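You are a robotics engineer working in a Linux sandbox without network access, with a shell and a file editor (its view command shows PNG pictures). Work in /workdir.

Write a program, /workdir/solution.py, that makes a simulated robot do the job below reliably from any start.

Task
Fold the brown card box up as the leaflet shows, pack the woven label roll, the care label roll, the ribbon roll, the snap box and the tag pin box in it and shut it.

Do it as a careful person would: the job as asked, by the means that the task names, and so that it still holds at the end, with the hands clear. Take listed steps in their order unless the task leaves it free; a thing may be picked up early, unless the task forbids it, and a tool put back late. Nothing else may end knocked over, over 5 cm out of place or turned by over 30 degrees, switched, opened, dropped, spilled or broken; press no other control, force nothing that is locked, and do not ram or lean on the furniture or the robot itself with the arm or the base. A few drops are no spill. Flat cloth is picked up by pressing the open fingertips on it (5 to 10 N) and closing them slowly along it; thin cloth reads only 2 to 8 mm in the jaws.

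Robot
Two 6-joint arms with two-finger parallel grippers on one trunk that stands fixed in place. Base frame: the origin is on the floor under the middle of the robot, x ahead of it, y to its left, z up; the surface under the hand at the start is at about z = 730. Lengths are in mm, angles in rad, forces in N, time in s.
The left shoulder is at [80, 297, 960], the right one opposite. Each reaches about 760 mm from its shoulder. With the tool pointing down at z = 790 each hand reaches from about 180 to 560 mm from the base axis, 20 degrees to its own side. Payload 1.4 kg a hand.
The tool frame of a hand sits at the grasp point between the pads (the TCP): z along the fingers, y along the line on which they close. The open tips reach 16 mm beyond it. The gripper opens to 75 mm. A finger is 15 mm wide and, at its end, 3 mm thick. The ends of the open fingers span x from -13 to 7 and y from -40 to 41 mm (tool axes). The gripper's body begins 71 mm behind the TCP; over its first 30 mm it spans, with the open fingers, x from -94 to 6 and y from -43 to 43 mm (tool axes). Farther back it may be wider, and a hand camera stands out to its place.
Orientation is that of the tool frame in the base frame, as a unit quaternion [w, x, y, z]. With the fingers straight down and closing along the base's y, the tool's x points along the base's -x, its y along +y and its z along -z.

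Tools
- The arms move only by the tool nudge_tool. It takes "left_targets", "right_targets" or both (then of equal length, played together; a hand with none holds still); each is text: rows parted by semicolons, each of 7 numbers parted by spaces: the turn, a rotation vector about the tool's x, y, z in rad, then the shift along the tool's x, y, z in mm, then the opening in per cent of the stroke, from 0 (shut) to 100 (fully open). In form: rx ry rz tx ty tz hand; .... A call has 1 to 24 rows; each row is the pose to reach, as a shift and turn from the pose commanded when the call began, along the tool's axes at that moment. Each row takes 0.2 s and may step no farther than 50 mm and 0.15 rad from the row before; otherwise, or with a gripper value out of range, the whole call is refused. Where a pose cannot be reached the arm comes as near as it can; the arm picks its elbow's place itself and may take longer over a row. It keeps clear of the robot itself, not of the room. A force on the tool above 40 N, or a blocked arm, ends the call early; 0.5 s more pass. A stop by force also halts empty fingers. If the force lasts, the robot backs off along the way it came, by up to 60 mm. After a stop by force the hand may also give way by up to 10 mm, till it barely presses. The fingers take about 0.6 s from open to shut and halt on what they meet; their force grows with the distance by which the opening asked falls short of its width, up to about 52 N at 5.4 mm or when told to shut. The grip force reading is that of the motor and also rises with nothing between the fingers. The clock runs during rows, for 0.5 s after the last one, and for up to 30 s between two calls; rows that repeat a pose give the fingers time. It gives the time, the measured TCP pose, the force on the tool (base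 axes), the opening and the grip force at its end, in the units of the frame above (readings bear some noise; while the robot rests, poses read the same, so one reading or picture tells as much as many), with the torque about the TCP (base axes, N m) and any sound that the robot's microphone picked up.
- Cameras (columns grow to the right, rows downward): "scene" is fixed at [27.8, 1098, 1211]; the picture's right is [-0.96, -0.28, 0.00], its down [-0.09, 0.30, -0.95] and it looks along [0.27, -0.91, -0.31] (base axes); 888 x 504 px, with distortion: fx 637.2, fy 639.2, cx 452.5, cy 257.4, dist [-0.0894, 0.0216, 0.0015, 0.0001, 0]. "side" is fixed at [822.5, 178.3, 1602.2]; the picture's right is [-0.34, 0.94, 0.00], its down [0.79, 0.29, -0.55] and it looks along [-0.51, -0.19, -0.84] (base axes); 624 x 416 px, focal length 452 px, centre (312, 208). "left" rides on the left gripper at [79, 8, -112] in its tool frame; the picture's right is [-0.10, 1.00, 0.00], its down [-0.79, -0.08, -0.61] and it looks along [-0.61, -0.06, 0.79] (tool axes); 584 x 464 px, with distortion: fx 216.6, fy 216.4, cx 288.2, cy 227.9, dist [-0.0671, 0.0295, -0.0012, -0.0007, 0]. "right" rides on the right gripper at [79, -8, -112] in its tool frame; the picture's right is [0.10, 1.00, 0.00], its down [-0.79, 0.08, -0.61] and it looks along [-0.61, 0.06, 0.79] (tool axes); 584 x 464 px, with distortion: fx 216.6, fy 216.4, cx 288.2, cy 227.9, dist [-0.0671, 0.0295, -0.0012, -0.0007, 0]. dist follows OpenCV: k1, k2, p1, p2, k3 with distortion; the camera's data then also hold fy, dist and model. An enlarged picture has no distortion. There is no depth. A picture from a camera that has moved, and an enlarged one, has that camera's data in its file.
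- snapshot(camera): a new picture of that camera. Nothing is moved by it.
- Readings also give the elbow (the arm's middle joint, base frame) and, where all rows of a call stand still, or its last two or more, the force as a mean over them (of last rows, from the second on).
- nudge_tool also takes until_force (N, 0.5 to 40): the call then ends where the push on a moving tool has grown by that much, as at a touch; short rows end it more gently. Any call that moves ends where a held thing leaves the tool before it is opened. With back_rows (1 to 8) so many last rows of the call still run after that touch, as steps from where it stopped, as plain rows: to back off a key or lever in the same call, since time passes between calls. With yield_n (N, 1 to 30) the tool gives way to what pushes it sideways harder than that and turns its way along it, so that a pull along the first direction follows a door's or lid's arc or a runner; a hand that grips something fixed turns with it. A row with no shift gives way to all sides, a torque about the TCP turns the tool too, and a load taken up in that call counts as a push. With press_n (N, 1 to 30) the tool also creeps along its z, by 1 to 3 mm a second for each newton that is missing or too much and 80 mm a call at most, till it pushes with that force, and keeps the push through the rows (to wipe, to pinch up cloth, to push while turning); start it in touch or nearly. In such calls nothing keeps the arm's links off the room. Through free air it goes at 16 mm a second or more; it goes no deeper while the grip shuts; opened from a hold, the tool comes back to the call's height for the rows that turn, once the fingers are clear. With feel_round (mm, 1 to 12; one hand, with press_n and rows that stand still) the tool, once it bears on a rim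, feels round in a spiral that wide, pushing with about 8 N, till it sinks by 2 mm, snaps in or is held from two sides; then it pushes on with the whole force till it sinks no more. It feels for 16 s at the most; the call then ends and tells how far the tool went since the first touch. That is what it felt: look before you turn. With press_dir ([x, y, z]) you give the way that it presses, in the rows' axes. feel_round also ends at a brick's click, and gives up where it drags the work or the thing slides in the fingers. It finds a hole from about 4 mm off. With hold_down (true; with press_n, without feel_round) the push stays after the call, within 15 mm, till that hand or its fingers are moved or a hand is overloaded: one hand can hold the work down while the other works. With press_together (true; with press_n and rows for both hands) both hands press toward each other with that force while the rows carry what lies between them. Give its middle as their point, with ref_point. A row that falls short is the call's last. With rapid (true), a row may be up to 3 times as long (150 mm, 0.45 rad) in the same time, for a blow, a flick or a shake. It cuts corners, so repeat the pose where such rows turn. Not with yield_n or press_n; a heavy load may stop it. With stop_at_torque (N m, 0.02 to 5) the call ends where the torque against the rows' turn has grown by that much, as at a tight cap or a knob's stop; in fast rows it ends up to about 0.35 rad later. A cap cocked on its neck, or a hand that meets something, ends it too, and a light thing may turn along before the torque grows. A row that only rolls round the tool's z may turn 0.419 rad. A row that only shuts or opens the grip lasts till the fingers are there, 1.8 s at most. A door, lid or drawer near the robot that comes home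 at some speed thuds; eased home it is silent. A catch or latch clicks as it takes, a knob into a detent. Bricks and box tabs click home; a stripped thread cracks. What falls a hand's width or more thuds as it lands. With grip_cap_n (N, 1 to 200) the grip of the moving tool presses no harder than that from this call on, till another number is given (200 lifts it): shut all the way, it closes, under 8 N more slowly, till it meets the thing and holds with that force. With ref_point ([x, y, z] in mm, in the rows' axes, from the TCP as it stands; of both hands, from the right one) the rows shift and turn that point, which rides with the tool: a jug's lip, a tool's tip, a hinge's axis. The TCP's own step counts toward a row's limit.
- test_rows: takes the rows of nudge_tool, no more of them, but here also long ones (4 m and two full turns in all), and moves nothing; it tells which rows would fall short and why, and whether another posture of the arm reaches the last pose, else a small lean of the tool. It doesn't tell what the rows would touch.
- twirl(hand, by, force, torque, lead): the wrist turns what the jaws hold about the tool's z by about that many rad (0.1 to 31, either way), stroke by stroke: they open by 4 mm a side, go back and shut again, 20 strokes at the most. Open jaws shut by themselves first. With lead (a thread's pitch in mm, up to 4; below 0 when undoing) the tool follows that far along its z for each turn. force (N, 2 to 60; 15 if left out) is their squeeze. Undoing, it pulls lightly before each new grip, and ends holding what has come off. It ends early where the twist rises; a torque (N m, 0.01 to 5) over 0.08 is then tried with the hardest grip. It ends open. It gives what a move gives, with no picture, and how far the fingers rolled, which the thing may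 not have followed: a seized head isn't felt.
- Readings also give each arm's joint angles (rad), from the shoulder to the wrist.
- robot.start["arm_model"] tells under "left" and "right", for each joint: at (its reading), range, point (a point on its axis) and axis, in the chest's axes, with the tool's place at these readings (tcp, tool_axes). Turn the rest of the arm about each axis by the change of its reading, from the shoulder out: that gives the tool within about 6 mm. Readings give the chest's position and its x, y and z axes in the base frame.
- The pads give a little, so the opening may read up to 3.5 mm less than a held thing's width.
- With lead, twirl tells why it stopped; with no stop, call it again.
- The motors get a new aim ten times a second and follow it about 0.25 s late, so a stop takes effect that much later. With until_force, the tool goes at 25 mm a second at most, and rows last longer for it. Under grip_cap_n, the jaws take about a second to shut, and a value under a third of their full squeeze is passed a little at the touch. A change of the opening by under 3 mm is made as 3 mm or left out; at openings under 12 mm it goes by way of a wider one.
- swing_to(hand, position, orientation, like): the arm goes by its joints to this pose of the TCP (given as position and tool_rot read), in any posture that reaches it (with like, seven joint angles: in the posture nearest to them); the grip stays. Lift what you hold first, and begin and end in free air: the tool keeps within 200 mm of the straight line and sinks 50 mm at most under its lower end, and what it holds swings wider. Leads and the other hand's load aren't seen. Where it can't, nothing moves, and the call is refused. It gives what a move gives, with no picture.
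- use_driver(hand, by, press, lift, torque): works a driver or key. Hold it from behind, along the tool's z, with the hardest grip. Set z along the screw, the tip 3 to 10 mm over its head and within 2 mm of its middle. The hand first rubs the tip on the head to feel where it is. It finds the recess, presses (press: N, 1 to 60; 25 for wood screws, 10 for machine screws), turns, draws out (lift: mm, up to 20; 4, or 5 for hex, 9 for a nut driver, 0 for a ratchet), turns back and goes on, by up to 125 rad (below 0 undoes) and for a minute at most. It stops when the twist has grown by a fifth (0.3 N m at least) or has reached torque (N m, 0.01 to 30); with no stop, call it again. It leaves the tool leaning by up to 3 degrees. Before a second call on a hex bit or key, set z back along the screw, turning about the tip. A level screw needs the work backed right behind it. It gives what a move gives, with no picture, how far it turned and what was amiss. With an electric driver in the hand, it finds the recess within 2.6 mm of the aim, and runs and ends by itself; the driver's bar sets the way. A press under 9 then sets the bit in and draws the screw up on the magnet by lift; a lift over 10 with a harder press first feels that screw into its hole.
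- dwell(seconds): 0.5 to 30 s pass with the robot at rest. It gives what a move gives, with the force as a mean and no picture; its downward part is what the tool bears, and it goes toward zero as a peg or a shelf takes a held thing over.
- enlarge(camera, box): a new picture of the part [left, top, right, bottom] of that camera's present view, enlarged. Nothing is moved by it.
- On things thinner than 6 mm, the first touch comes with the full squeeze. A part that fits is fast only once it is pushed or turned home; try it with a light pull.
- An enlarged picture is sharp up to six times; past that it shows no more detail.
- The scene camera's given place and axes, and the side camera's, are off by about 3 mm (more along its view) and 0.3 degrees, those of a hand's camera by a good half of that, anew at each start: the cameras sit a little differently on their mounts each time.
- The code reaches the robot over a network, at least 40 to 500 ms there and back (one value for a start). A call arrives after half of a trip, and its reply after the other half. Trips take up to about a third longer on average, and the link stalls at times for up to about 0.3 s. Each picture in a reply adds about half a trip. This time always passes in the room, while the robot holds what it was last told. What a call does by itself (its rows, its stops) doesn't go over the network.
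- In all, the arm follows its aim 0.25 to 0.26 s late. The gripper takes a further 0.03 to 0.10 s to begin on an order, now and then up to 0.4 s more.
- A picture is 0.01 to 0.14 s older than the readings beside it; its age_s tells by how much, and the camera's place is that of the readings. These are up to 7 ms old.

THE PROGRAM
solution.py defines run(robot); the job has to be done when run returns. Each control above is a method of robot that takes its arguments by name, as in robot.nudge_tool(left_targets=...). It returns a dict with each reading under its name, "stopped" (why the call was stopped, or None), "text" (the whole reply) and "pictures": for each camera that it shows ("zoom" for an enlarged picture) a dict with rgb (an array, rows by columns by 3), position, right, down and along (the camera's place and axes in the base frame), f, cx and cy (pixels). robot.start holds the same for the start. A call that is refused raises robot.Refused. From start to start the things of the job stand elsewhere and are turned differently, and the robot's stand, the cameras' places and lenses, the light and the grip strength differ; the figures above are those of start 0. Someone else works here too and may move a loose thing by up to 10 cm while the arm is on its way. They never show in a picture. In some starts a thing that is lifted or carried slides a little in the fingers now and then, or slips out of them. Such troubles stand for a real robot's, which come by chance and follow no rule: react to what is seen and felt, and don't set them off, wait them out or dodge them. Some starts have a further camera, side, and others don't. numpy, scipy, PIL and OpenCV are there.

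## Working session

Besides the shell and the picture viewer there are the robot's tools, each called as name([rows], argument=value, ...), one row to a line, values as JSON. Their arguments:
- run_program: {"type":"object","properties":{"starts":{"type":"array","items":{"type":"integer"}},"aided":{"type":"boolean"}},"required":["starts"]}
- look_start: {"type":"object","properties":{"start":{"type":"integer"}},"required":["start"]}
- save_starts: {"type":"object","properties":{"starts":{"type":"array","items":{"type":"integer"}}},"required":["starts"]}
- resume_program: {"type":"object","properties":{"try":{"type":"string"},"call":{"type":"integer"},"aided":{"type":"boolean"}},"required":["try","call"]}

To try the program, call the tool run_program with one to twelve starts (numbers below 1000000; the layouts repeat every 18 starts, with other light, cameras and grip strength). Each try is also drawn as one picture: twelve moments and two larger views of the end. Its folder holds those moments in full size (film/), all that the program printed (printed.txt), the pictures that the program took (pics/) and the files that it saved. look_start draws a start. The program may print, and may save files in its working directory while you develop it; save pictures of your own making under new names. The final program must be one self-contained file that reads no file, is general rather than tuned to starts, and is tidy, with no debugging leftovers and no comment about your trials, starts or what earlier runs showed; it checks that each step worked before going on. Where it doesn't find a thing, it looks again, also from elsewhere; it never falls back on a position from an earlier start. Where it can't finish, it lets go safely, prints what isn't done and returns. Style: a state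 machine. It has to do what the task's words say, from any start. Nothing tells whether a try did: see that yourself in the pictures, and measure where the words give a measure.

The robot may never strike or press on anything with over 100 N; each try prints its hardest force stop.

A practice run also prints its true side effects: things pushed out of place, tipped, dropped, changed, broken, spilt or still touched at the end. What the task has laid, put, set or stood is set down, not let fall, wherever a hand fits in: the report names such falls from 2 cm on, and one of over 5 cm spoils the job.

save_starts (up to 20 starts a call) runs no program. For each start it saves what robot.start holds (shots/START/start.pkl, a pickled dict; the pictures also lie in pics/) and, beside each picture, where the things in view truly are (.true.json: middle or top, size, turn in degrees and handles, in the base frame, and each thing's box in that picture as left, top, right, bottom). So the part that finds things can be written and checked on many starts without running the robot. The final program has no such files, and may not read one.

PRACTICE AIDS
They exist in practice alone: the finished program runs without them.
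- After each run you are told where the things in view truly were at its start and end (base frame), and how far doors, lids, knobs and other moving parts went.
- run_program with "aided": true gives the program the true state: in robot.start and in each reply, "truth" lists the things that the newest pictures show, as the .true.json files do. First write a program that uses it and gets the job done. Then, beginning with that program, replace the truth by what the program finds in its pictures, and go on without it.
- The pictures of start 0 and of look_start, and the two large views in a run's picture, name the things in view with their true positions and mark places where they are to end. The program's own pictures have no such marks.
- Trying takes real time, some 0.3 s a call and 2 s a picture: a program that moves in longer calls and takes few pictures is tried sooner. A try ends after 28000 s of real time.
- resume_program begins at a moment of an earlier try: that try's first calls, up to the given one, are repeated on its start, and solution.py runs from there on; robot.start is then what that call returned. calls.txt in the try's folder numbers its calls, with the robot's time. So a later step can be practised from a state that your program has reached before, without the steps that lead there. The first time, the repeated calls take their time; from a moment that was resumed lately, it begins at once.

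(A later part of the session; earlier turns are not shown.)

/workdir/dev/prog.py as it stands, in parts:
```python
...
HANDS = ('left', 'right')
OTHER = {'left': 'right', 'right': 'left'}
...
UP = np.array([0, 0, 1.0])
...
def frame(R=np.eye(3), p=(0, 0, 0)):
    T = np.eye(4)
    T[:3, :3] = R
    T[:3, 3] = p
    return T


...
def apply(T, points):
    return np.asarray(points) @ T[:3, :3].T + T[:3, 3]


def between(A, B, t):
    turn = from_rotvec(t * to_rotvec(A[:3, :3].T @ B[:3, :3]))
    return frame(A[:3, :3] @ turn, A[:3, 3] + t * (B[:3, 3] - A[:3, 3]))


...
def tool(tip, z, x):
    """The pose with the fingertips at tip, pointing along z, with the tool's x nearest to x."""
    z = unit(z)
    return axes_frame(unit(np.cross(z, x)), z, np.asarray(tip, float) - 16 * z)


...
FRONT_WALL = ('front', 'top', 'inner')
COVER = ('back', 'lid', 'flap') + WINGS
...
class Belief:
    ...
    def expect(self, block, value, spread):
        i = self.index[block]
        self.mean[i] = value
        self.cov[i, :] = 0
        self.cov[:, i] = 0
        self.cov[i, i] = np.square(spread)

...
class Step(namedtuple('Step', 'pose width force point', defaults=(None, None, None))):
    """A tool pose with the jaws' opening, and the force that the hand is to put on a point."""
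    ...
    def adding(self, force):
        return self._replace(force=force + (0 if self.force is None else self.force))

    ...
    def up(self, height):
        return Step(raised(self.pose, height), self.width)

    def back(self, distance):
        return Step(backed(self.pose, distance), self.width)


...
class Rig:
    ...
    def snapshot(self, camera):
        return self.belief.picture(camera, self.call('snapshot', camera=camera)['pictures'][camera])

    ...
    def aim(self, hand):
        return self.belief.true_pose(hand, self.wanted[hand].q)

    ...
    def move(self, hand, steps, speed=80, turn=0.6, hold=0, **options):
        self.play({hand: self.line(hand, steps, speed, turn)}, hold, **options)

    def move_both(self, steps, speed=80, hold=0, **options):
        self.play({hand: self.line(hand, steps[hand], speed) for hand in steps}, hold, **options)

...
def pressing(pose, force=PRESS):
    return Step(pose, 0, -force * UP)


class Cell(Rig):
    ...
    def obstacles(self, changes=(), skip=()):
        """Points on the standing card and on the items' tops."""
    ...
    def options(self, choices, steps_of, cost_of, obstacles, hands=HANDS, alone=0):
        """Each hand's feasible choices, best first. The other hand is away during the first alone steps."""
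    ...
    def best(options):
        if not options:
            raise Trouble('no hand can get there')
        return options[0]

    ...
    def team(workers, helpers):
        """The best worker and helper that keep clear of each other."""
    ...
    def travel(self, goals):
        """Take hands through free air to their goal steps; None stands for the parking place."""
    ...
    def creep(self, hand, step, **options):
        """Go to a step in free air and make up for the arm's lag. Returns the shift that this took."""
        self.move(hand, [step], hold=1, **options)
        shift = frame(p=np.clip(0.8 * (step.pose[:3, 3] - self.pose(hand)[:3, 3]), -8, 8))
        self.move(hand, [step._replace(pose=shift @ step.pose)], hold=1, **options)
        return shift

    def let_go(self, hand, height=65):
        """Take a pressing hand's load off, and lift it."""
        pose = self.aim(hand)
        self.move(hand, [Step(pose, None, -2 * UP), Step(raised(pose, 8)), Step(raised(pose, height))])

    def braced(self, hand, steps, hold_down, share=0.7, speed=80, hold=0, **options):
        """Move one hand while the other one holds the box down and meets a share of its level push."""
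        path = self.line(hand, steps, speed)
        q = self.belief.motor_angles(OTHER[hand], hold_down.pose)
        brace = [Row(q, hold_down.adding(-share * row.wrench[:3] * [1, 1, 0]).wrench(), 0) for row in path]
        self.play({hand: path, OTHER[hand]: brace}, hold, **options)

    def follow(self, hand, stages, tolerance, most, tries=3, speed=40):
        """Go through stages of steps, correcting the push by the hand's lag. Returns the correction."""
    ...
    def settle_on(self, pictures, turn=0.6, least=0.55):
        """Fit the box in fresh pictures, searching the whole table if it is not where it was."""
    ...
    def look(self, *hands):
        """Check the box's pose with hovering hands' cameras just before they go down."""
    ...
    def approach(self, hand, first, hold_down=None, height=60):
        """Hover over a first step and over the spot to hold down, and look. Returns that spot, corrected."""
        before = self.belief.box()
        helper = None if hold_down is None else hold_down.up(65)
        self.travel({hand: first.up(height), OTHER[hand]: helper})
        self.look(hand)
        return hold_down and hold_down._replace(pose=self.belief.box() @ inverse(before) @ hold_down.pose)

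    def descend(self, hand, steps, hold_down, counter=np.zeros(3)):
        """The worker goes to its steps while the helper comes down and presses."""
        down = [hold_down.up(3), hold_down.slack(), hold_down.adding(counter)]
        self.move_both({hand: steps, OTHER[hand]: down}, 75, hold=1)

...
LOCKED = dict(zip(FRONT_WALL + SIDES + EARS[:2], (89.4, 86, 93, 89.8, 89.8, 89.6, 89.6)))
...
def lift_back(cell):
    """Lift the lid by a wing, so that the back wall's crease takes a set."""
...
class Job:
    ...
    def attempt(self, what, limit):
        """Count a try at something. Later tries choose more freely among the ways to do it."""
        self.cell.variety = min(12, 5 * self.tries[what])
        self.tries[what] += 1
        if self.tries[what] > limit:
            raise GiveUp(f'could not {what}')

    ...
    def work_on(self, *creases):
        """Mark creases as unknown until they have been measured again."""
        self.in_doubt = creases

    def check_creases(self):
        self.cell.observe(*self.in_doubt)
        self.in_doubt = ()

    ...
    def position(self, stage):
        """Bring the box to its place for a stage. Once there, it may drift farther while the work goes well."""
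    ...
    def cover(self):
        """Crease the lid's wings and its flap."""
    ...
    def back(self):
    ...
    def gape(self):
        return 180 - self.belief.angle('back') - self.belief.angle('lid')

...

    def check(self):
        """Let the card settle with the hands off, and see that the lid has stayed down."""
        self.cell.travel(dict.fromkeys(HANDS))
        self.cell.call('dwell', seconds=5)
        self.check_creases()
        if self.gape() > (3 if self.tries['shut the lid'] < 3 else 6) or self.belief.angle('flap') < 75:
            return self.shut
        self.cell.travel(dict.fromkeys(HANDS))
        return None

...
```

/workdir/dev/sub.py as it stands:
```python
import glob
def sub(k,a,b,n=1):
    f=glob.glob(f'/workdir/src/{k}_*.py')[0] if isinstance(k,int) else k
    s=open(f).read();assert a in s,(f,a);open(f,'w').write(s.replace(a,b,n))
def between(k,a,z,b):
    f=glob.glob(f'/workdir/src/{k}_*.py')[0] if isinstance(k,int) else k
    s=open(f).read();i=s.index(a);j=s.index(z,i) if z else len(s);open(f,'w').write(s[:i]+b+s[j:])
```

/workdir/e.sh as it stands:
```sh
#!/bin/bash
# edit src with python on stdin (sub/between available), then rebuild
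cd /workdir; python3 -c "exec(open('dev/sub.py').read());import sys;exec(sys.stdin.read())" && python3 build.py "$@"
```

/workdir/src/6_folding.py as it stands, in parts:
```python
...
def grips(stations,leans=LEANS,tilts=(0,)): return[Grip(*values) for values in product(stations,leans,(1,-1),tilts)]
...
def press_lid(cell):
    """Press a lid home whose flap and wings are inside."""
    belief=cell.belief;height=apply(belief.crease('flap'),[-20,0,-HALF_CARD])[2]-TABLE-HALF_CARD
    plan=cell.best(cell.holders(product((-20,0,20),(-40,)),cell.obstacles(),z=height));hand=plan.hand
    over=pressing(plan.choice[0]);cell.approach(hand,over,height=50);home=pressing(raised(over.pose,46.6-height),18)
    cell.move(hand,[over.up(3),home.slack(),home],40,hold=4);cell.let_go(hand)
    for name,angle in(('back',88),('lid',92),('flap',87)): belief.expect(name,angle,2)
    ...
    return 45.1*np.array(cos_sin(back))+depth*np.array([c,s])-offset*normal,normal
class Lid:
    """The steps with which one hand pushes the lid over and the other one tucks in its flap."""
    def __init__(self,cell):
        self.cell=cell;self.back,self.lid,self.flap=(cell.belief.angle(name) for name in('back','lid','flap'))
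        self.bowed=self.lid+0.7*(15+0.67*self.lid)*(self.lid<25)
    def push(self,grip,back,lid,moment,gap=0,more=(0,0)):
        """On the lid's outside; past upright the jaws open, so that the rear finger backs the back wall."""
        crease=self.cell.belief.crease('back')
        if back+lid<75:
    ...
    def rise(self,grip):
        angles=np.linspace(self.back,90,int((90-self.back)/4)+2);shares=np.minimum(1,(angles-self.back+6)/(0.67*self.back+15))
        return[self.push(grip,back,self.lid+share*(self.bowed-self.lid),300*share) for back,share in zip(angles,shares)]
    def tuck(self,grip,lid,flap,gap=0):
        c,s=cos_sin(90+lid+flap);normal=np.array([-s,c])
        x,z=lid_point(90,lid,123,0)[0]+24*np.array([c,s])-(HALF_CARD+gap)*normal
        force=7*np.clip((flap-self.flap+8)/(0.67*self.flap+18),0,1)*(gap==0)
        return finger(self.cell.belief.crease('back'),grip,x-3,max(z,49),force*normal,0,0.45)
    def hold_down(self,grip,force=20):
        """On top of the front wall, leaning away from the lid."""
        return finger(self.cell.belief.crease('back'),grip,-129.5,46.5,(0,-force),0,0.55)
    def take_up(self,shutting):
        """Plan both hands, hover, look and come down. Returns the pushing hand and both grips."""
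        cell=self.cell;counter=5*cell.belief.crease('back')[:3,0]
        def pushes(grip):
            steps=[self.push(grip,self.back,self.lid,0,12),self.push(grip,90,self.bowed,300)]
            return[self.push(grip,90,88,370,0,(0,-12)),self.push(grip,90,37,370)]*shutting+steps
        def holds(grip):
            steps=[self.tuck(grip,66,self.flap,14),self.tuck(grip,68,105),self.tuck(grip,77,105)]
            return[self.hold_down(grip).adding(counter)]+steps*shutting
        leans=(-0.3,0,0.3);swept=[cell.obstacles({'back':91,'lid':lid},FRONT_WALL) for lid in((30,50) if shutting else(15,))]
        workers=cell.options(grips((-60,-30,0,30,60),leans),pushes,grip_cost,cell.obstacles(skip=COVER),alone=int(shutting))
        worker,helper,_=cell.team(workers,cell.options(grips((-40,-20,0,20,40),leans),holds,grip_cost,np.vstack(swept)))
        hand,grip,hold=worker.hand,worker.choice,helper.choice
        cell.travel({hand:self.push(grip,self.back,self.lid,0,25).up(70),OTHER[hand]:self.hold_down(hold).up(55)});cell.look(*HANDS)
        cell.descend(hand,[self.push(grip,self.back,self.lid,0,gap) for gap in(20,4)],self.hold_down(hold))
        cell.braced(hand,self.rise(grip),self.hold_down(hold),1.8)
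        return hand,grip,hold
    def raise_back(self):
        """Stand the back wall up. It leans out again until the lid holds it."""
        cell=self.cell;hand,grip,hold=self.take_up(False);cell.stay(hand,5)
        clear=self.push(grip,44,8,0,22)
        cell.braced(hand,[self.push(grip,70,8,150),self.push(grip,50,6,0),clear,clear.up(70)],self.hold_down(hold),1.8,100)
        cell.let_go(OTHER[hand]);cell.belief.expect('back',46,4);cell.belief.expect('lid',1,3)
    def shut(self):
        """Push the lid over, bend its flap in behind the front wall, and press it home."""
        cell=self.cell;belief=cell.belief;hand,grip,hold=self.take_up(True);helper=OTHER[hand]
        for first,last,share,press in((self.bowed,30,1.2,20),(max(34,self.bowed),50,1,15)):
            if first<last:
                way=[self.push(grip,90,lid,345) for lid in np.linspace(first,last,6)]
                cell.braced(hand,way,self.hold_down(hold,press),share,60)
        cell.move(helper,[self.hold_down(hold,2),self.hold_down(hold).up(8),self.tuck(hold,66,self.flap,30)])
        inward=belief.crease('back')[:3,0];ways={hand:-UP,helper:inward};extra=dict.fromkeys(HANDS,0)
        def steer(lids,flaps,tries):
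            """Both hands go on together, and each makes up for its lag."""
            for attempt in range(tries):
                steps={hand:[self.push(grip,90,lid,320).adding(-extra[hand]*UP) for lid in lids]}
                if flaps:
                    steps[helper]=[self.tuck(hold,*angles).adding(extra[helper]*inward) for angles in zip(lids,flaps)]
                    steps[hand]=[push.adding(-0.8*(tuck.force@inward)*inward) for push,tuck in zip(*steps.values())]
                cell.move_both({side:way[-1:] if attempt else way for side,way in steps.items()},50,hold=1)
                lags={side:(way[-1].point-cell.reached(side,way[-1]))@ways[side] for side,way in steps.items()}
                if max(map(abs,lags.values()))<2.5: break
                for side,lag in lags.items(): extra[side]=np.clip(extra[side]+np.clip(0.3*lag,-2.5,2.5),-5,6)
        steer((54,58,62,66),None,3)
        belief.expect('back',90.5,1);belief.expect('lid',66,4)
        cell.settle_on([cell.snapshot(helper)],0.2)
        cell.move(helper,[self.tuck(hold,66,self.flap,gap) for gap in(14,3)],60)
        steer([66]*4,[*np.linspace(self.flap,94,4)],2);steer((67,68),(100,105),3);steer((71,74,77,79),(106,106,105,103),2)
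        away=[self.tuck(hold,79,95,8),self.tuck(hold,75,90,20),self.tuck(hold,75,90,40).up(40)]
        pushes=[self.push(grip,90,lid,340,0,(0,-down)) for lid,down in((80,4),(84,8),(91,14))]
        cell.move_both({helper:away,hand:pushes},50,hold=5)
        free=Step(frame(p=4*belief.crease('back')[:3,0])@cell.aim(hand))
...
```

```bash
cd /workdir && ./e.sh dev resume=/workdir/runs/088_start8/s0315.pkl until=cover trace=front,top,inner from=327 low=80 <<'EOF'
between(6,"    for name,angle in LOCKED.items():","def lift_back(cell):",'''    for name,angle in LOCKED.items():
        if cell.clicks or name in FRONT_WALL: belief.expect(name,angle,0.7 if cell.clicks else 4)
def seat_front(cell):
    """Press on the locked front wall with the fingertips across it, so that its top is level."""
    def seat(choice):
        crease=cell.belief.crease('front');station,lean,roll=choice
        return pressing(tool(apply(crease,[-4,station,47]),lean*crease[:3,1]-UP,roll*crease[:3,0]),20)
    def key_steps(choice): return[seat(choice),seat(choice).up(45)]
    choices=product((-25,0,25),(-0.2,0,0.2),(1,-1))
    plan=cell.best(cell.options(choices,key_steps,lambda c:abs(c[0])/10+20*abs(c[1]),cell.obstacles(skip=FRONT_WALL)))
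    hand=plan.hand;cell.approach(hand,seat(plan.choice),height=45);press=seat(plan.choice)
    press=press._replace(pose=cell.creep(hand,press.up(7))@press.pose)
    cell.move(hand,[press._replace(force=press.force*part) for part in(0,0.25,0.5,0.75,1)],hold=3);cell.let_go(hand)
''')
sub(8,"""        return self.cover if cell.clicks and self.belief.angle('front')>80 else self.front
""","""        if not cell.clicks or self.belief.angle('front')<80: return self.front
        for name,angle in LOCKED.items(): self.belief.expect(name,angle,0.7)
        return self.cover
""")
EOF
```

```text
3355 lines; long: [1066, 1194, 2656, 2948]
```

resume_program(try="088_start8", call=315, aided=true)

```text
start 8: the program ran to its end; ended at 680 s after 43 calls; force stops 0; side effects: none; picture: runs/099_start8/film.png
truly, at the start (base frame, mm): brown card box middle [393.0, 201.0, 731.0], turned 152.0 degrees; woven label roll middle [548.0, -100.0, 739.0], turned -9.0 degrees; brown card box inside top [392.0, 200.0, 733.0], turned 152.0 degrees; care label roll middle [549.0, 33.0, 740.0], turned 64.0 degrees; ribbon roll middle [640.0, 119.0, 738.0], turned -74.0 degrees; snap box middle [622.0, 363.0, 740.0], turned -149.0 degrees; tag pin box middle [557.0, 140.0, 740.0], turned 65.0 degrees; brown card box right front ear middle [330.0, 337.0, 731.0], turned to -0.0 degrees (shut 90.0, open 0.0); brown card box front wall middle [434.0, 280.0, 731.0], turned to -0.0 degrees (shut 90.0, open 0.0); brown card box wall top middle [446.0, 303.0, 731.0], turned to -0.0 degrees (shut 90.0, open 0.0); brown card box inner wall middle [458.0, 326.0, 731.0], turned to 0.0 degrees (shut 90.0, open 0.0); brown card box right side middle [287.0, 256.0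, 731.0], turned to 0.0 degrees (shut 90.0, open 0.0); brown card box lid flap middle [276.0, -23.0, 731.0], turned to 0.0 degrees (shut 90.0, open 0.0); small square tray middle [320.0, 510.0, 741.0], turned -90.0 degrees; brown card box right back ear middle [246.0, 177.0, 731.0], turned to 0.0 degrees (shut 90.0, open 0.0); brown card box left front ear middle [541.0, 227.0, 731.0], turned to -0.0 degrees (shut 90.0, open 0.0)
truly, at the end (base frame, mm): brown card box middle [371.0, 24.0, 732.0], turned -173.0 degrees; woven label roll middle [544.0, -283.0, 739.0], turned -9.0 degrees; brown card box inside top [372.0, 22.0, 733.0], turned -173.0 degrees; care label roll middle [576.0, -200.0, 740.0], turned 34.0 degrees; ribbon roll middle [640.0, 119.0, 738.0], turned -74.0 degrees; snap box middle [622.0, 363.0, 740.0], turned -149.0 degrees; tag pin box middle [608.0, 275.0, 740.0], turned 90.0 degrees; brown card box right back ear middle [308.0, -45.0, 754.0], turned to 96.8 degrees (shut 90.0, open 0.0); brown card box wall top middle [363.0, 87.0, 777.0], turned to 89.0 degrees (shut 90.0, open 0.0); brown card box left back ear middle [450.0, -30.0, 754.0], turned to 89.4 degrees (shut 90.0, open 0.0); brown card box back wall middle [382.0, -65.0, 732.0], turned to -0.0 degrees (shut 90.0, open 0.0); brown card box front wall middle [363.0, 90.0, 754.0], turned to 89.3 degrees (shut 90.0, open 0.0); brown card box right side middle [276.0, 12.0, 754.0], turned to 90.5 degrees (shut 90.0, open 0.0); brown card box inner wall middle [364.0, 83.0, 755.0], turned to 90.1 degrees (shut 90.0, open 0.0); brown card box left front ear middle [431.0, 95.0, 754.0], turned to 89.6 degrees (shut 90.0, open 0.0); brown card box lid middle [393.0, -148.0, 732.0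], turned to -0.1 degrees (shut 90.0, open 0.0)
truly, parts that move: brown card box right front ear turns from 90 (shut) to 0 (open) degrees: -0 at the start, -0 to 99 on the way, 89.6 at the end; brown card box front wall turns from 90 (shut) to 0 (open) degrees: -0 at the start, -0 to 90.9 on the way, 89.3 at the end; brown card box wall top turns from 90 (shut) to 0 (open) degrees: -0 at the start, -0 to 99.1 on the way, 89 at the end; brown card box inner wall turns from 90 (shut) to 0 (open) degrees: 0 at the start, 0 to 111.7 on the way, 90.1 at the end; brown card box right side turns from 90 (shut) to 0 (open) degrees: 0 at the start, 0 to 91.7 on the way, 90.5 at the end; brown card box lid flap turns from 90 (shut) to 0 (open) degrees: 0 at the start, 0 to 0 on the way, 0 at the end; brown card box right back ear turns from 90 (shut) to 0 (open) degrees: 0 at the start, 0 to 96.8 on the way, 96.8 at the end; brown card box left front ear turns from 90 (shut) to 0 (open) degrees: -0 at the start, -0 to 97.2 on the way, 89.6 at the end
```

```bash
cd /workdir && cut -c1-150 runs/099_start8/printed.txt | tail -9
```

```text
   339 front=91 top=83 inner=98 | l -1,-66,22 want 0,-65,22 w13 g56 F0,0,-4 m2,-7,6
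> seat_front L s25 (0,0,1)
   348 front=89 top=81 inner=98 | l 3,-63,52 want 0,-63,54 w0 g40 F0,0,0 m-0,1,2
   350 front=89 top=81 inner=98 | l 0,-64,53 want -2,-62,56 w0 g41 F0,0,0 m5,-2,-0
   352 front=89 top=89 inner=90 | l 1,-62,43 want -2,-62,49 w0 g40 F0,0,-20 m-0,1,19
  @358  0.85 373,23,188  ls=90 rfe=90 front=98/89 top=14/89 inner=0/90
[358]
stopped at 358
                                                                                                                                                      
```

```bash
cd /workdir && ./e.sh dev resume=/workdir/runs/079_start8/s0720.pkl trace=back,lid,flap,rw,lw low=160 hands=2 cam=side calls=740 <<'EOF'
between(8,"        if cell.clicks: seat_front(cell)","    def cover(self):","""        if cell.clicks:
            self.work_on('front');seat_front(cell);self.check_creases()
            if self.belief.angle('front')>80: return self.cover
            cell.clicks=0;self.work_on(*FRONT_WALL)
        self.check_creases()
        return self.front
""")
sub(6,"(89.4,86,93,89.8,89.8,89.6,89.6)","(89.4,88,91,90,90,89.6,89.6)")
EOF
```

```text
3357 lines; long: [1066, 1194, 2656, 2948]
```

resume_program(try="079_start8", call=720, aided=true)

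```text
start 8: the program ran to its end; ended at 1504 s after 39 calls; force stops 0; side effects: none; picture: runs/100_start8/film.png
truly, at the start (base frame, mm): brown card box middle [393.0, 201.0, 731.0], turned 152.0 degrees; woven label roll middle [548.0, -100.0, 739.0], turned -9.0 degrees; brown card box inside top [392.0, 200.0, 733.0], turned 152.0 degrees; care label roll middle [549.0, 33.0, 740.0], turned 64.0 degrees; ribbon roll middle [640.0, 119.0, 738.0], turned -74.0 degrees; snap box middle [622.0, 363.0, 740.0], turned -149.0 degrees; tag pin box middle [557.0, 140.0, 740.0], turned 65.0 degrees; brown card box right front ear middle [330.0, 337.0, 731.0], turned to -0.0 degrees (shut 90.0, open 0.0); brown card box front wall middle [434.0, 280.0, 731.0], turned to -0.0 degrees (shut 90.0, open 0.0); brown card box wall top middle [446.0, 303.0, 731.0], turned to -0.0 degrees (shut 90.0, open 0.0); brown card box inner wall middle [458.0, 326.0, 731.0], turned to 0.0 degrees (shut 90.0, open 0.0); brown card box right side middle [287.0, 256.0, 731.0], turned to 0.0 degrees (shut 90.0, open 0.0); brown card box lid flap middle [276.0, -23.0, 731.0], turned to 0.0 degrees (shut 90.0, open 0.0); small square tray middle [320.0, 510.0, 741.0], turned -90.0 degrees; brown card box right back ear middle [246.0, 177.0, 731.0], turned to 0.0 degrees (shut 90.0, open 0.0); brown card box left front ear middle [541.0, 227.0, 731.0], turned to -0.0 degrees (shut 90.0, open 0.0)
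truly, at the end (base frame, mm): brown card box middle [383.0, 26.0, 731.0], turned -178.0 degrees; brown card box inside top [383.0, 25.0, 733.0], turned -178.0 degrees; brown card box wall top middle [381.0, 90.0, 777.0], turned to 86.4 degrees (shut 90.0, open 0.0); brown card box back wall middle [385.0, -41.0, 754.0], turned to 87.4 degrees (shut 90.0, open 0.0); brown card box front wall middle [381.0, 93.0, 754.0], turned to 89.4 degrees (shut 90.0, open 0.0); brown card box lid middle [383.0, 19.0, 773.0], turned to 95.6 degrees (shut 90.0, open 0.0); brown card box inner wall middle [381.0, 86.0, 755.0], turned to 93.3 degrees (shut 90.0, open 0.0); brown card box lid flap middle [381.0, 82.0, 752.0], turned to 83.3 degrees (shut 90.0, open 0.0); brown card box right back ear middle [314.0, -39.0, 754.0], turned to 89.4 degrees (shut 90.0, open 0.0); brown card box right front ear middle [313.0, 87.0, 754.0], turned to 89.6 degrees (shut 90.0, open 0.0); brown card box right lid wing middle [291.0, 18.0, 756.0], turned to 89.7 degrees (shut 90.0, open 0.0); brown card box left side middle [479.0, 30.0, 754.0], turned to 89.8 degrees (shut 90.0, open 0.0); brown card box right side middle [286.0, 23.0, 754.0], turned to 89.8 degrees (shut 90.0, open 0.0); card box leaflet middle [790.0, 52.0, 863.0], turned -93.0 degrees; small square tray middle [320.0, 510.0, 741.0], turned -90.0 degrees; folded yellow t-shirt middle [525.0, 550.0, 761.0], turned -89.0 degrees
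truly, parts that move: brown card box right front ear turns from 90 (shut) to 0 (open) degrees: -0 at the start, -0 to 123.7 on the way, 89.6 at the end; brown card box front wall turns from 90 (shut) to 0 (open) degrees: -0 at the start, -0 to 96.6 on the way, 89.4 at the end; brown card box wall top turns from 90 (shut) to 0 (open) degrees: -0 at the start, -0 to 98.7 on the way, 86.4 at the end; brown card box inner wall turns from 90 (shut) to 0 (open) degrees: 0 at the start, 0 to 110.1 on the way, 93.3 at the end; brown card box right side turns from 90 (shut) to 0 (open) degrees: 0 at the start, 0 to 90.5 on the way, 89.8 at the end; brown card box lid flap turns from 90 (shut) to 0 (open) degrees: 0 at the start, 0 to 95.5 on the way, 83.3 at the end; brown card box right back ear turns from 90 (shut) to 0 (open) degrees: 0 at the start, 0 to 90.6 on the way, 89.4 at the end; brown card box left front ear turns from 90 (shut) to 0 (open) degrees: -0 at the start, -0 to 124.3 on the way, 89.6 at the end
```

```bash
cd /workdir && cut -c1-210 runs/100_start8/printed.txt | head -24
```

```text
[720]
> lid True R s25 (0,0,-1,0) L s-12 (20,0,-1,0) gap73
   721 lid=-0 flap=50 lw=96 | l -15,-67,99 want -20,-63,101 w0 g0 F0,0,0 m-4,1,-1
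   723 lid=-0 flap=50 lw=96 | l -20,-63,101 want -20,-63,101 w0 g0 F0,0,0 m-4,1,-1
   727 lid=-0 flap=50 lw=96 | r -1,201,74 want -0,203,75 w0 g0 F0,0,0 m1,0,1 | l -18,-67,42 want -20,-63,46 w0 g0 F0,0,-20 m-0,0,20
   729 lid=11 flap=50 rw=90 lw=96 | l -17,-63,43 want -20,-63,46 w0 g0 F0,5,-20 m-0,-4,18
   731 back=91 lid=32 flap=50 rw=90 | r 1,52,101 want 0,57,100 w56 g0 F-0,-3,-3 m1,1,4 | l -17,-64,42 want -20,-63,46 w0 g0 F0,3,-20 m0,-2,18
   733 back=91 lid=51 flap=50 | r 2,49,66 want 0,49,72 w74 g1 F0,-2,-5 m3,2,4 | l -17,-64,43 want -20,-63,46 w0 g0 F-0,2,-15 m0,-2,14
   735 back=91 lid=52 flap=50 rw=90 lw=96 | l -25,-82,114 want -20,-84,113 w0 g0 F0,0,0 m1,-0,-2
   737 back=91 lid=69 flap=50 rw=90 lw=96 | r 2,40,49 want 0,39,56 w74 g0 F0,-1,-5 m3,2,4
   739 back=91 lid=69 flap=50 rw=90 lw=96 | r 1,40,50 want 0,39,56 w74 g0 F0,-1,-3 m4,2,2
   741 back=90 lid=68 flap=50 rw=90 lw=96 | r 1,38,50 want 0,39,56 w74 g0 F0,-1,-0 m4,2,1
   744 back=90 lid=68 flap=50 | l -18,-73,88 want -20,-72,89 w0 g0 F0,0,0 m-0,-1,2
   746 back=88 lid=71 flap=94 | r 1,33,54 want 0,39,56 w75 g1 F0,-6,-0 m3,6,0 | l -19,-53,69 want -20,-59,73 w0 g0 F0,7,-2 m2,-7,1
   748 back=88 lid=71 flap=94 | r 0,33,54 want 0,39,56 w75 g1 F0,-5,-0 m0,4,1 | l -20,-53,68 want -20,-59,73 w0 g0 F0,5,-2 m4,-5,2
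   750 back=87 lid=72 flap=95 | r 0,33,54 want 0,38,54 w75 g2 F0,-4,-0 m2,5,1 | l -20,-54,67 want -20,-55,68 w0 g0 F0,4,-1 m3,-6,2
   752 back=87 lid=79 flap=94 | r -0,33,46 want 0,33,41 w75 g2 F0,-4,0 m2,6,4 | l -21,-57,52 want -20,-58,49 w0 g0 F0,4,0 m1,-2,3
   754 back=87 lid=79 flap=93 | r -1,33,44 want 0,33,41 w74 g0 F0,-3,-1 m2,5,5 | l -21,-57,52 want -20,-58,49 w0 g0 F0,4,0 m0,-1,3
   756 back=88 lid=96 flap=83 rw=90 lw=96 | l -21,-103,105 want -20,-102,104 w0 g0 F0,0,0 m1,1,-2 | r 1,41,22 want 0,32,27 w75 g3 F-0,0,-19 m0,2,22
   758 back=87 lid=96 flap=83 | r -2,82,103 want 0,81,104 w74 g0 F0,0,0 m1,-0,-1
[759]
stopped at 759
                                                                                                                                                                                                                  
```

View /workdir/runs/100_start8/film.png

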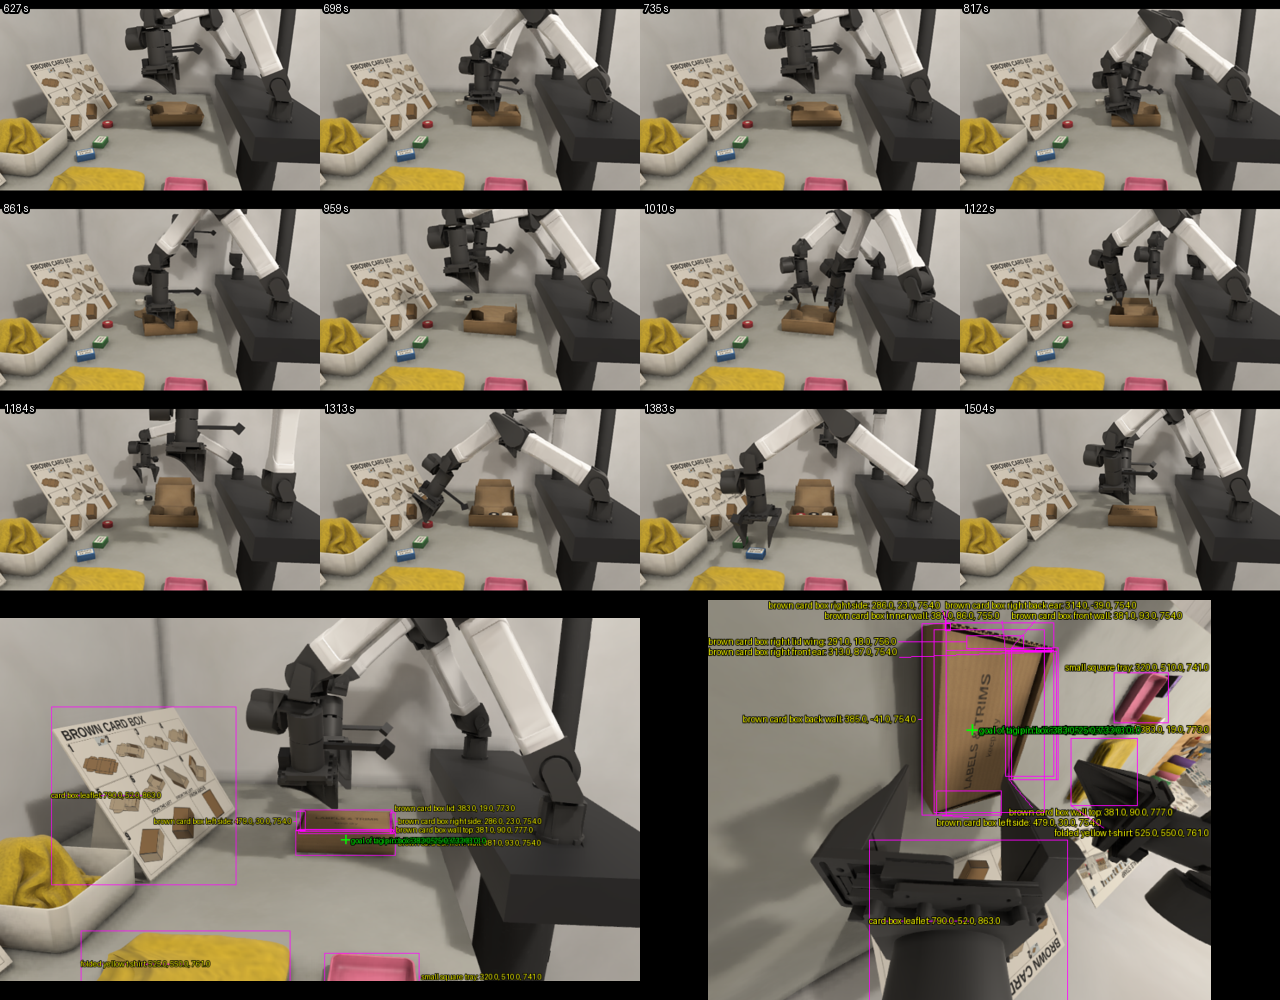

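```bash
cd /workdir && ./e.sh dev resume=/workdir/runs/079_start8/s0720.pkl trace=back,lid,flap low=160 hands=2 cam=side calls=735 from=726 <<'EOF'
between(6,"    def take_up(self,shutting):","    def raise_back(self):",'''    def take_up(self,shutting):
        """Plan both hands, hover, look and come down. Returns the pushing hand and both grips."""
        cell=self.cell;counter=5*cell.belief.crease('back')[:3,0]
        def pushes(grip):
            steps=[self.push(grip,self.back,self.lid,0,12),self.push(grip,90,self.bowed,300)]
            return[self.push(grip,90,88,370,0,(0,-12)),self.push(grip,90,37,370)]*shutting+steps
        def ready(grip): return self.tuck(grip,66,self.flap,30) if self.is_down else self.hold_down(grip)
        def helps(grip):
            steps=[self.tuck(grip,66,self.flap,14),self.tuck(grip,68,TUCKED),self.tuck(grip,77,TUCKED)]
            return[ready(grip).adding(counter)]+steps*shutting
        leans=(-0.3,0,0.3);swept=cell.obstacles({'back':91,'lid':66 if shutting else 15},FRONT_WALL+('flap',))
        workers=cell.options(grips((-60,-30,0,30,60),leans),pushes,grip_cost,cell.obstacles(skip=COVER),alone=int(shutting))
        worker,helper,_=cell.team(workers,cell.options(grips((-40,-20,0,20,40),leans),helps,grip_cost,swept))
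        hand,grip,hold=worker.hand,worker.choice,helper.choice
        cell.travel({hand:self.push(grip,self.back,self.lid,0,25).up(70),OTHER[hand]:ready(hold).up(55)});cell.look(*HANDS)
        cell.descend(hand,[self.push(grip,self.back,self.lid,0,gap).up(8*self.is_down) for gap in(20,4)],ready(hold))
        if not self.is_down: cell.braced(hand,self.rise(grip),self.hold_down(hold),1.8)
        return hand,grip,hold
''')
sub(6,"""        self.bowed=self.lid+0.7*(15+0.67*self.lid)*(self.lid<25)
""","""        self.bowed=self.lid+0.7*(15+0.67*self.lid)*(self.lid<25);self.is_down=self.back+self.lid>145
""")
sub(6,"class Lid:","TUCKED=117\nclass Lid:")
between(6,"        for first,last,share,press in((self.bowed,30,1.2,20)","        inward=belief.crease('back')","""        for first,last,share,press in((self.bowed,30,1.2,20),(max(34,self.bowed),50,1,15)):
            if first<last:
                way=[self.push(grip,90,lid,345) for lid in np.linspace(first,last,6)]
                cell.braced(hand,way,self.hold_down(hold,press),share,60)
        if not self.is_down:
            cell.move(helper,[self.hold_down(hold,2),self.hold_down(hold).up(8),self.tuck(hold,66,self.flap,30)])
""")
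import re
s=open('src/6_folding.py').read();i=s.index("        steer((54,58,62,66),None,3)")
s=s[:i]+"""        if not self.is_down:
            steer((54,58,62,66),None,3);belief.expect('back',90.5,1);belief.expect('lid',66,4)
            cell.settle_on([cell.snapshot(helper)],0.2)
            cell.move(helper,[self.tuck(hold,66,self.flap,gap) for gap in(14,3)],60)
            steer([66]*4,[*np.linspace(self.flap,100,4)],2);steer((67,68),(110,TUCKED),3)
        else: steer((74,74,74),(85,100,TUCKED),3)
        steer((74,77,79),[TUCKED]*3,2)
        away=[self.tuck(hold,79,95,8),self.tuck(hold,75,90,20),self.tuck(hold,75,90,40).up(40)]
        pushes=[self.push(grip,90,lid,340) for lid in(80,83,86,89,91.5)]
        cell.move_both({helper:away,hand:pushes[:2]},50);cell.follow(hand,[pushes[2:]],2.5,6,5)
        free=Step(frame(p=4*belief.crease('back')[:3,0])@cell.aim(hand))
        cell.move(hand,[free,free.back(20),free.back(90)],50)
        for name,angle in(('back',88),('lid',92),('flap',87)): belief.expect(name,angle,2)
"""
open('src/6_folding.py','w').write(s)
between(8,"    def shut(self):","    def check(self):","""    def shut(self):
        self.attempt('shut the lid',8)
        if self.gape()>50: self.position('contents')
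        self.work_on('back','lid','flap')
        if self.gape()<12: press_lid(self.cell)
        else: Lid(self.cell).shut()
        return self.check
""")
EOF
```

```text
3371 lines; long: [1066, 1194, 2669, 2961]
```

resume_program(try="079_start8", call=720, aided=true)

```text
start 8: the program ran to its end; ended at 1510 s after 46 calls; force stops 0; side effects: none; picture: runs/101_start8/film.png
truly, at the start (base frame, mm): brown card box middle [393.0, 201.0, 731.0], turned 152.0 degrees; woven label roll middle [548.0, -100.0, 739.0], turned -9.0 degrees; brown card box inside top [392.0, 200.0, 733.0], turned 152.0 degrees; care label roll middle [549.0, 33.0, 740.0], turned 64.0 degrees; ribbon roll middle [640.0, 119.0, 738.0], turned -74.0 degrees; snap box middle [622.0, 363.0, 740.0], turned -149.0 degrees; tag pin box middle [557.0, 140.0, 740.0], turned 65.0 degrees; brown card box right front ear middle [330.0, 337.0, 731.0], turned to -0.0 degrees (shut 90.0, open 0.0); brown card box front wall middle [434.0, 280.0, 731.0], turned to -0.0 degrees (shut 90.0, open 0.0); brown card box wall top middle [446.0, 303.0, 731.0], turned to -0.0 degrees (shut 90.0, open 0.0); brown card box inner wall middle [458.0, 326.0, 731.0], turned to 0.0 degrees (shut 90.0, open 0.0); brown card box right side middle [287.0, 256.0, 731.0], turned to 0.0 degrees (shut 90.0, open 0.0); brown card box lid flap middle [276.0, -23.0, 731.0], turned to 0.0 degrees (shut 90.0, open 0.0); small square tray middle [320.0, 510.0, 741.0], turned -90.0 degrees; brown card box right back ear middle [246.0, 177.0, 731.0], turned to 0.0 degrees (shut 90.0, open 0.0); brown card box left front ear middle [541.0, 227.0, 731.0], turned to -0.0 degrees (shut 90.0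, open 0.0)
truly, at the end (base frame, mm): brown card box middle [383.0, 29.0, 731.0], turned -177.0 degrees; brown card box inside top [383.0, 27.0, 733.0], turned -177.0 degrees; brown card box wall top middle [380.0, 92.0, 777.0], turned to 85.9 degrees (shut 90.0, open 0.0); brown card box back wall middle [386.0, -39.0, 754.0], turned to 87.4 degrees (shut 90.0, open 0.0); brown card box front wall middle [380.0, 95.0, 754.0], turned to 89.4 degrees (shut 90.0, open 0.0); brown card box inner wall middle [380.0, 88.0, 755.0], turned to 93.2 degrees (shut 90.0, open 0.0); brown card box lid middle [383.0, 22.0, 774.0], turned to 95.2 degrees (shut 90.0, open 0.0); brown card box lid flap middle [380.0, 84.0, 753.0], turned to 84.3 degrees (shut 90.0, open 0.0); brown card box right back ear middle [315.0, -38.0, 754.0], turned to 89.4 degrees (shut 90.0, open 0.0); brown card box right front ear middle [312.0, 89.0, 754.0], turned to 89.6 degrees (shut 90.0, open 0.0); brown card box right lid wing middle [291.0, 19.0, 757.0], turned to 89.7 degrees (shut 90.0, open 0.0); brown card box left lid wing middle [473.0, 28.0, 757.0], turned to 95.7 degrees (shut 90.0, open 0.0); brown card box right side middle [286.0, 24.0, 754.0], turned to 89.7 degrees (shut 90.0, open 0.0); brown card box left side middle [479.0, 33.0, 754.0], turned to 89.7 degrees (shut 90.0, open 0.0); small square tray middle [320.0, 510.0, 741.0], turned -90.0 degrees; card box leaflet middle [790.0, 52.0, 863.0], turned -93.0 degrees
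truly, parts that move: brown card box right front ear turns from 90 (shut) to 0 (open) degrees: -0 at the start, -0 to 90 on the way, 89.6 at the end; brown card box front wall turns from 90 (shut) to 0 (open) degrees: -0 at the start, -0 to 90.5 on the way, 89.4 at the end; brown card box wall top turns from 90 (shut) to 0 (open) degrees: -0 at the start, -0 to 85.9 on the way, 85.9 at the end; brown card box inner wall turns from 90 (shut) to 0 (open) degrees: 0 at the start, 0 to 93.3 on the way, 93.2 at the end; brown card box right side turns from 90 (shut) to 0 (open) degrees: 0 at the start, 0 to 89.7 on the way, 89.7 at the end; brown card box lid flap turns from 90 (shut) to 0 (open) degrees: 0 at the start, 0 to 102.1 on the way, 84.3 at the end; brown card box right back ear turns from 90 (shut) to 0 (open) degrees: 0 at the start, 0 to 90.1 on the way, 89.4 at the end; brown card box left front ear turns from 90 (shut) to 0 (open) degrees: -0 at the start, -0 to -0 on the way, -0 at the end
```

```bash
cd /workdir && cut -c1-190 runs/101_start8/printed.txt | head -30 | grep -v "^ *$" | (head -2; tail -19)
```

```text
[720]
> lid True R s25 (0,0,-1,0) L s17 (0,0,-1,0) gap61
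```

```bash
cd /workdir && cut -c1-190 runs/101_start8/printed.txt | sed -n '7,24p'
```

```text
   734 back=90 lid=69 flap=50 | r 1,40,49 want 0,39,56 w74 g0 F-0,-1,-5 m2,1,3
   736 back=91 lid=69 flap=50 | r 1,39,50 want 0,39,56 w74 g0 F-0,-1,-3 m2,3,2
   738 back=91 lid=69 flap=50 | r 1,39,50 want 0,39,56 w74 g0 F-0,-1,-1 m3,4,2
   741 back=90 lid=69 flap=50 | l 2,-73,88 want 0,-72,89 w0 g0 F0,0,0 m-0,0,2
   743 back=88 lid=71 flap=95 | r 1,33,53 want 0,39,56 w75 g1 F-0,-7,-0 m2,6,1 | l 0,-52,70 want 0,-56,72 w0 g0 F0,7,-2 m4,-7,2
   745 back=88 lid=71 flap=96 | r 0,33,53 want 0,39,56 w75 g2 F-0,-6,-0 m4,6,0 | l -0,-52,70 want 0,-56,72 w0 g0 F-0,6,-2 m4,-7,2
   747 back=87 lid=72 flap=100 | r 0,34,53 want 0,38,54 w75 g2 F-0,-5,-0 m4,7,2 | l -0,-50,69 want 0,-50,67 w0 g0 F-0,5,1 m4,-8,1
   749 back=86 lid=80 flap=102 | r -0,34,45 want 0,33,41 w75 g1 F-0,-4,0 m2,5,3 | l -1,-51,54 want 0,-52,49 w0 g0 F-0,4,2 m1,-4,3
   751 back=86 lid=81 flap=102 | r -0,34,44 want 0,33,41 w75 g1 F-0,-4,-1 m3,4,4 | l -1,-51,53 want 0,-52,49 w0 g0 F-0,4,2 m-0,-3,2
   753 back=87 lid=88 flap=90 | l -2,-102,105 want 0,-102,104 w0 g0 F0,0,0 m1,1,-2 | r -1,35,33 want 0,33,36 w75 g2 F-0,-0,-5 m-1,1,5
   755 back=87 lid=95 flap=84 | r -1,35,24 want 0,32,26 w75 g1 F-0,0,-5 m-1,2,6
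   757 back=87 lid=95 flap=84 | r -1,35,24 want 0,32,26 w75 g1 F0,-0,-4 m-0,2,8
   759 back=87 lid=95 flap=84 | r -0,35,24 want 0,32,26 w75 g1 F0,-0,-4 m-2,3,7
   761 back=87 lid=95 flap=84 | r -0,34,24 want 0,32,26 w75 g1 F1,-0,-3 m0,2,6
   763 back=87 lid=95 flap=84 | r -0,34,24 want 0,32,26 w75 g1 F1,-1,-3 m-1,3,6
   765 back=87 lid=95 flap=84 | r -2,81,105 want 0,81,104 w74 g0 F0,0,0 m1,-0,-1
[766]
stopped at 766
```

```bash
cd /workdir && ./e.sh dev resume=/workdir/runs/079_start8/s0747.pkl trace=back,lid,flap low=160 hands=2 cam=side calls=790 from=750 <<'EOF'
between(6,"        pushes=[self.push(grip,90,lid,340) for lid in(80,83,86,89,91.5)]","        free=Step(","""        pushes=[self.push(grip,90,lid,340,0,(0,-down)) for lid,down in((80,1),(84,4),(91,9))]
        cell.move_both({helper:away,hand:pushes},50,hold=5)
""")
EOF
```

```text
3370 lines; long: [1066, 1194, 2668, 2960]
```

resume_program(try="079_start8", call=747, aided=true)

```text
start 8: the program ran to its end; ended at 1579 s after 46 calls; force stops 0; side effects: none; picture: runs/102_start8/film.png
truly, at the start (base frame, mm): brown card box middle [393.0, 201.0, 731.0], turned 152.0 degrees; woven label roll middle [548.0, -100.0, 739.0], turned -9.0 degrees; brown card box inside top [392.0, 200.0, 733.0], turned 152.0 degrees; care label roll middle [549.0, 33.0, 740.0], turned 64.0 degrees; ribbon roll middle [640.0, 119.0, 738.0], turned -74.0 degrees; snap box middle [622.0, 363.0, 740.0], turned -149.0 degrees; tag pin box middle [557.0, 140.0, 740.0], turned 65.0 degrees; brown card box right front ear middle [330.0, 337.0, 731.0], turned to -0.0 degrees (shut 90.0, open 0.0); brown card box front wall middle [434.0, 280.0, 731.0], turned to -0.0 degrees (shut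 90.0, open 0.0); brown card box wall top middle [446.0, 303.0, 731.0], turned to -0.0 degrees (shut 90.0, open 0.0); brown card box inner wall middle [458.0, 326.0, 731.0], turned to 0.0 degrees (shut 90.0, open 0.0); brown card box right side middle [287.0, 256.0, 731.0], turned to 0.0 degrees (shut 90.0, open 0.0); brown card box lid flap middle [276.0, -23.0, 731.0], turned to 0.0 degrees (shut 90.0, open 0.0); small square tray middle [320.0, 510.0, 741.0], turned -90.0 degrees; brown card box right back ear middle [246.0, 177.0, 731.0], turned to 0.0 degrees (shut 90.0, open 0.0); brown card box left front ear middle [541.0, 227.0, 731.0], turned to -0.0 degrees (shut 90.0, open 0.0)
truly, at the end (base frame, mm): brown card box middle [386.0, 31.0, 731.0], turned -176.0 degrees; brown card box inside top [387.0, 29.0, 733.0], turned -176.0 degrees; brown card box wall top middle [382.0, 95.0, 777.0], turned to 86.3 degrees (shut 90.0, open 0.0); brown card box back wall middle [391.0, -36.0, 754.0], turned to 87.4 degrees (shut 90.0, open 0.0); brown card box front wall middle [382.0, 98.0, 754.0], turned to 89.4 degrees (shut 90.0, open 0.0); brown card box inner wall middle [383.0, 91.0, 755.0], turned to 92.9 degrees (shut 90.0, open 0.0); brown card box right back ear middle [320.0, -37.0, 754.0], turned to 89.4 degrees (shut 90.0, open 0.0); brown card box lid middle [387.0, 24.0, 773.0], turned to 95.6 degrees (shut 90.0, open 0.0); brown card box lid flap middle [383.0, 86.0, 752.0], turned to 83.8 degrees (shut 90.0, open 0.0); brown card box right front ear middle [314.0, 90.0, 754.0], turned to 89.6 degrees (shut 90.0, open 0.0); brown card box right lid wing middle [295.0, 20.0, 756.0], turned to 89.7 degrees (shut 90.0, open 0.0); brown card box right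 side middle [290.0, 25.0, 754.0], turned to 89.8 degrees (shut 90.0, open 0.0); brown card box left side middle [483.0, 37.0, 754.0], turned to 89.8 degrees (shut 90.0, open 0.0); small square tray middle [320.0, 510.0, 741.0], turned -90.0 degrees; card box leaflet middle [790.0, 52.0, 863.0], turned -93.0 degrees; folded yellow t-shirt middle [525.0, 550.0, 761.0], turned -89.0 degrees
truly, parts that move: brown card box right front ear turns from 90 (shut) to 0 (open) degrees: -0 at the start, -0 to 90.1 on the way, 89.6 at the end; brown card box front wall turns from 90 (shut) to 0 (open) degrees: -0 at the start, -0 to 90.6 on the way, 89.4 at the end; brown card box wall top turns from 90 (shut) to 0 (open) degrees: -0 at the start, -0 to 86.4 on the way, 86.3 at the end; brown card box inner wall turns from 90 (shut) to 0 (open) degrees: 0 at the start, 0 to 93.3 on the way, 92.9 at the end; brown card box right side turns from 90 (shut) to 0 (open) degrees: 0 at the start, 0 to 89.8 on the way, 89.8 at the end; brown card box lid flap turns from 90 (shut) to 0 (open) degrees: 0 at the start, 0 to 117.5 on the way, 83.8 at the end; brown card box right back ear turns from 90 (shut) to 0 (open) degrees: 0 at the start, 0 to 90.1 on the way, 89.4 at the end; brown card box left front ear turns from 90 (shut) to 0 (open) degrees: -0 at the start, -0 to -0 on the way, -0 at the end
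```

```bash
cd /workdir && cut -c1-190 runs/102_start8/printed.txt | head -24
```

```text
[747]
> lid True R s25 (30,0,-1,0) L s18 (-20,0,-1,0) gap56
   752 back=85 lid=78 flap=88 | r -31,41,55 want -30,42,55 w75 g0 F0,0,0 m3,1,1 | l 19,-89,101 want 20,-88,102 w0 g0 F0,0,0 m0,0,2
   754 back=85 lid=78 flap=89 | r -35,28,46 want -30,35,47 w75 g0 F-0,-6,-5 m3,8,6 | l 20,-54,62 want 20,-52,55 w0 g0 F-0,6,1 m4,-13,4
   756 back=85 lid=78 flap=89 | r -36,28,46 want -30,35,47 w75 g0 F0,-6,-5 m0,8,6 | l 20,-54,62 want 20,-52,55 w0 g0 F0,7,1 m6,-13,5
   758 back=85 lid=78 flap=90 | r -35,28,46 want -30,33,41 w75 g0 F-0,-6,-5 m0,9,8 | l 20,-54,62 want 20,-52,49 w0 g0 F0,7,2 m-1,-11,9
   760 back=85 lid=78 flap=90 | r -36,28,46 want -30,33,41 w75 g0 F-0,-7,-6 m-1,8,10 | l 20,-53,62 want 20,-52,49 w0 g0 F-0,8,2 m-0,-11,11
   762 back=85 lid=78 flap=89 | l 21,-102,106 want 20,-102,104 w0 g0 F0,0,0 m1,1,-1 | r -35,31,42 want -30,32,27 w75 g2 F0,0,-14 m1,3,21
   764 back=85 lid=78 flap=88 | r -30,79,104 want -30,81,104 w75 g0 F0,0,0 m0,-1,-2
[765]
  @771  0.99 386,32,191  back=86/85 lid=78/78 flap=67/88
[771]
> lid True R s25 (-30,0,-1,0) L s18 (20,0,-1,0) gap51
   772 back=85 lid=78 flap=88 | r 34,67,116 want 30,64,118 w74 g0 F0,0,0 m-5,-1,-0
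   774 back=85 lid=78 flap=88 | r 32,64,117 want 30,64,118 w74 g0 F0,0,0 m-5,-1,-0
   778 back=85 lid=78 flap=88 | r 29,42,55 want 30,43,56 w74 g0 F0,0,0 m3,1,1 | l -20,-87,100 want -20,-88,102 w0 g0 F0,0,0 m-0,1,1
   780 back=85 lid=78 flap=90 | r 29,29,46 want 30,35,47 w74 g0 F0,-6,-5 m3,8,8 | l -24,-56,60 want -20,-52,55 w0 g0 F0,6,1 m3,-13,5
   782 back=85 lid=78 flap=91 | r 29,29,46 want 30,35,47 w74 g0 F-0,-7,-5 m2,9,6 | l -24,-55,61 want -20,-52,55 w0 g0 F0,8,1 m5,-13,4
   784 back=85 lid=78 flap=91 | r 29,29,47 want 30,35,47 w74 g0 F0,-8,-4 m2,9,8 | l -24,-54,61 want -20,-52,55 w0 g0 F0,8,1 m3,-12,3
   786 back=85 lid=78 flap=92 | r 29,28,46 want 30,33,41 w74 g0 F0,-8,-4 m1,10,9 | l -24,-54,60 want -20,-52,49 w0 g0 F0,9,2 m0,-13,10
   788 back=86 lid=81 flap=118 | r 28,30,43 want 30,33,41 w75 g2 F0,-8,-6 m1,8,7 | l -28,-43,53 want -20,-52,49 w0 g0 F0,10,2 m-0,-9,1
   790 back=88 lid=96 flap=84 | l -20,-103,104 want -20,-102,104 w0 g0 F0,0,0 m1,1,-1 | r 31,39,22 want 30,32,27 w75 g2 F-0,0,-14 m-0,0,16
   792 back=87 lid=96 flap=84 | r 29,81,105 want 30,81,104 w74 g0 F0,0,0 m1,-1,-2
[793]
```

```bash
cd /workdir && ./e.sh dev <<'EOF'
sub(6,"def steer(lids,flaps,tries):","def steer(lids,flaps,tries,moment=320):")
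sub(6,"self.push(grip,90,lid,320).adding","self.push(grip,90,lid,moment).adding")
sub(6,"else: steer((74,74,74),(85,100,TUCKED),3)","else: steer((69,69,69),(85,100,TUCKED),5,0)")
EOF
cd dev && timeout 500 python3 dry.py 4 2>&1 | tail -12 | cut -c1-200
```

```text
3370 lines; long: [1066, 1194, 2668, 2960]
GIVEUP could not find the box and the items
== 4: calls 56 rows 329 pics 44 cpu 1 edge 250
```

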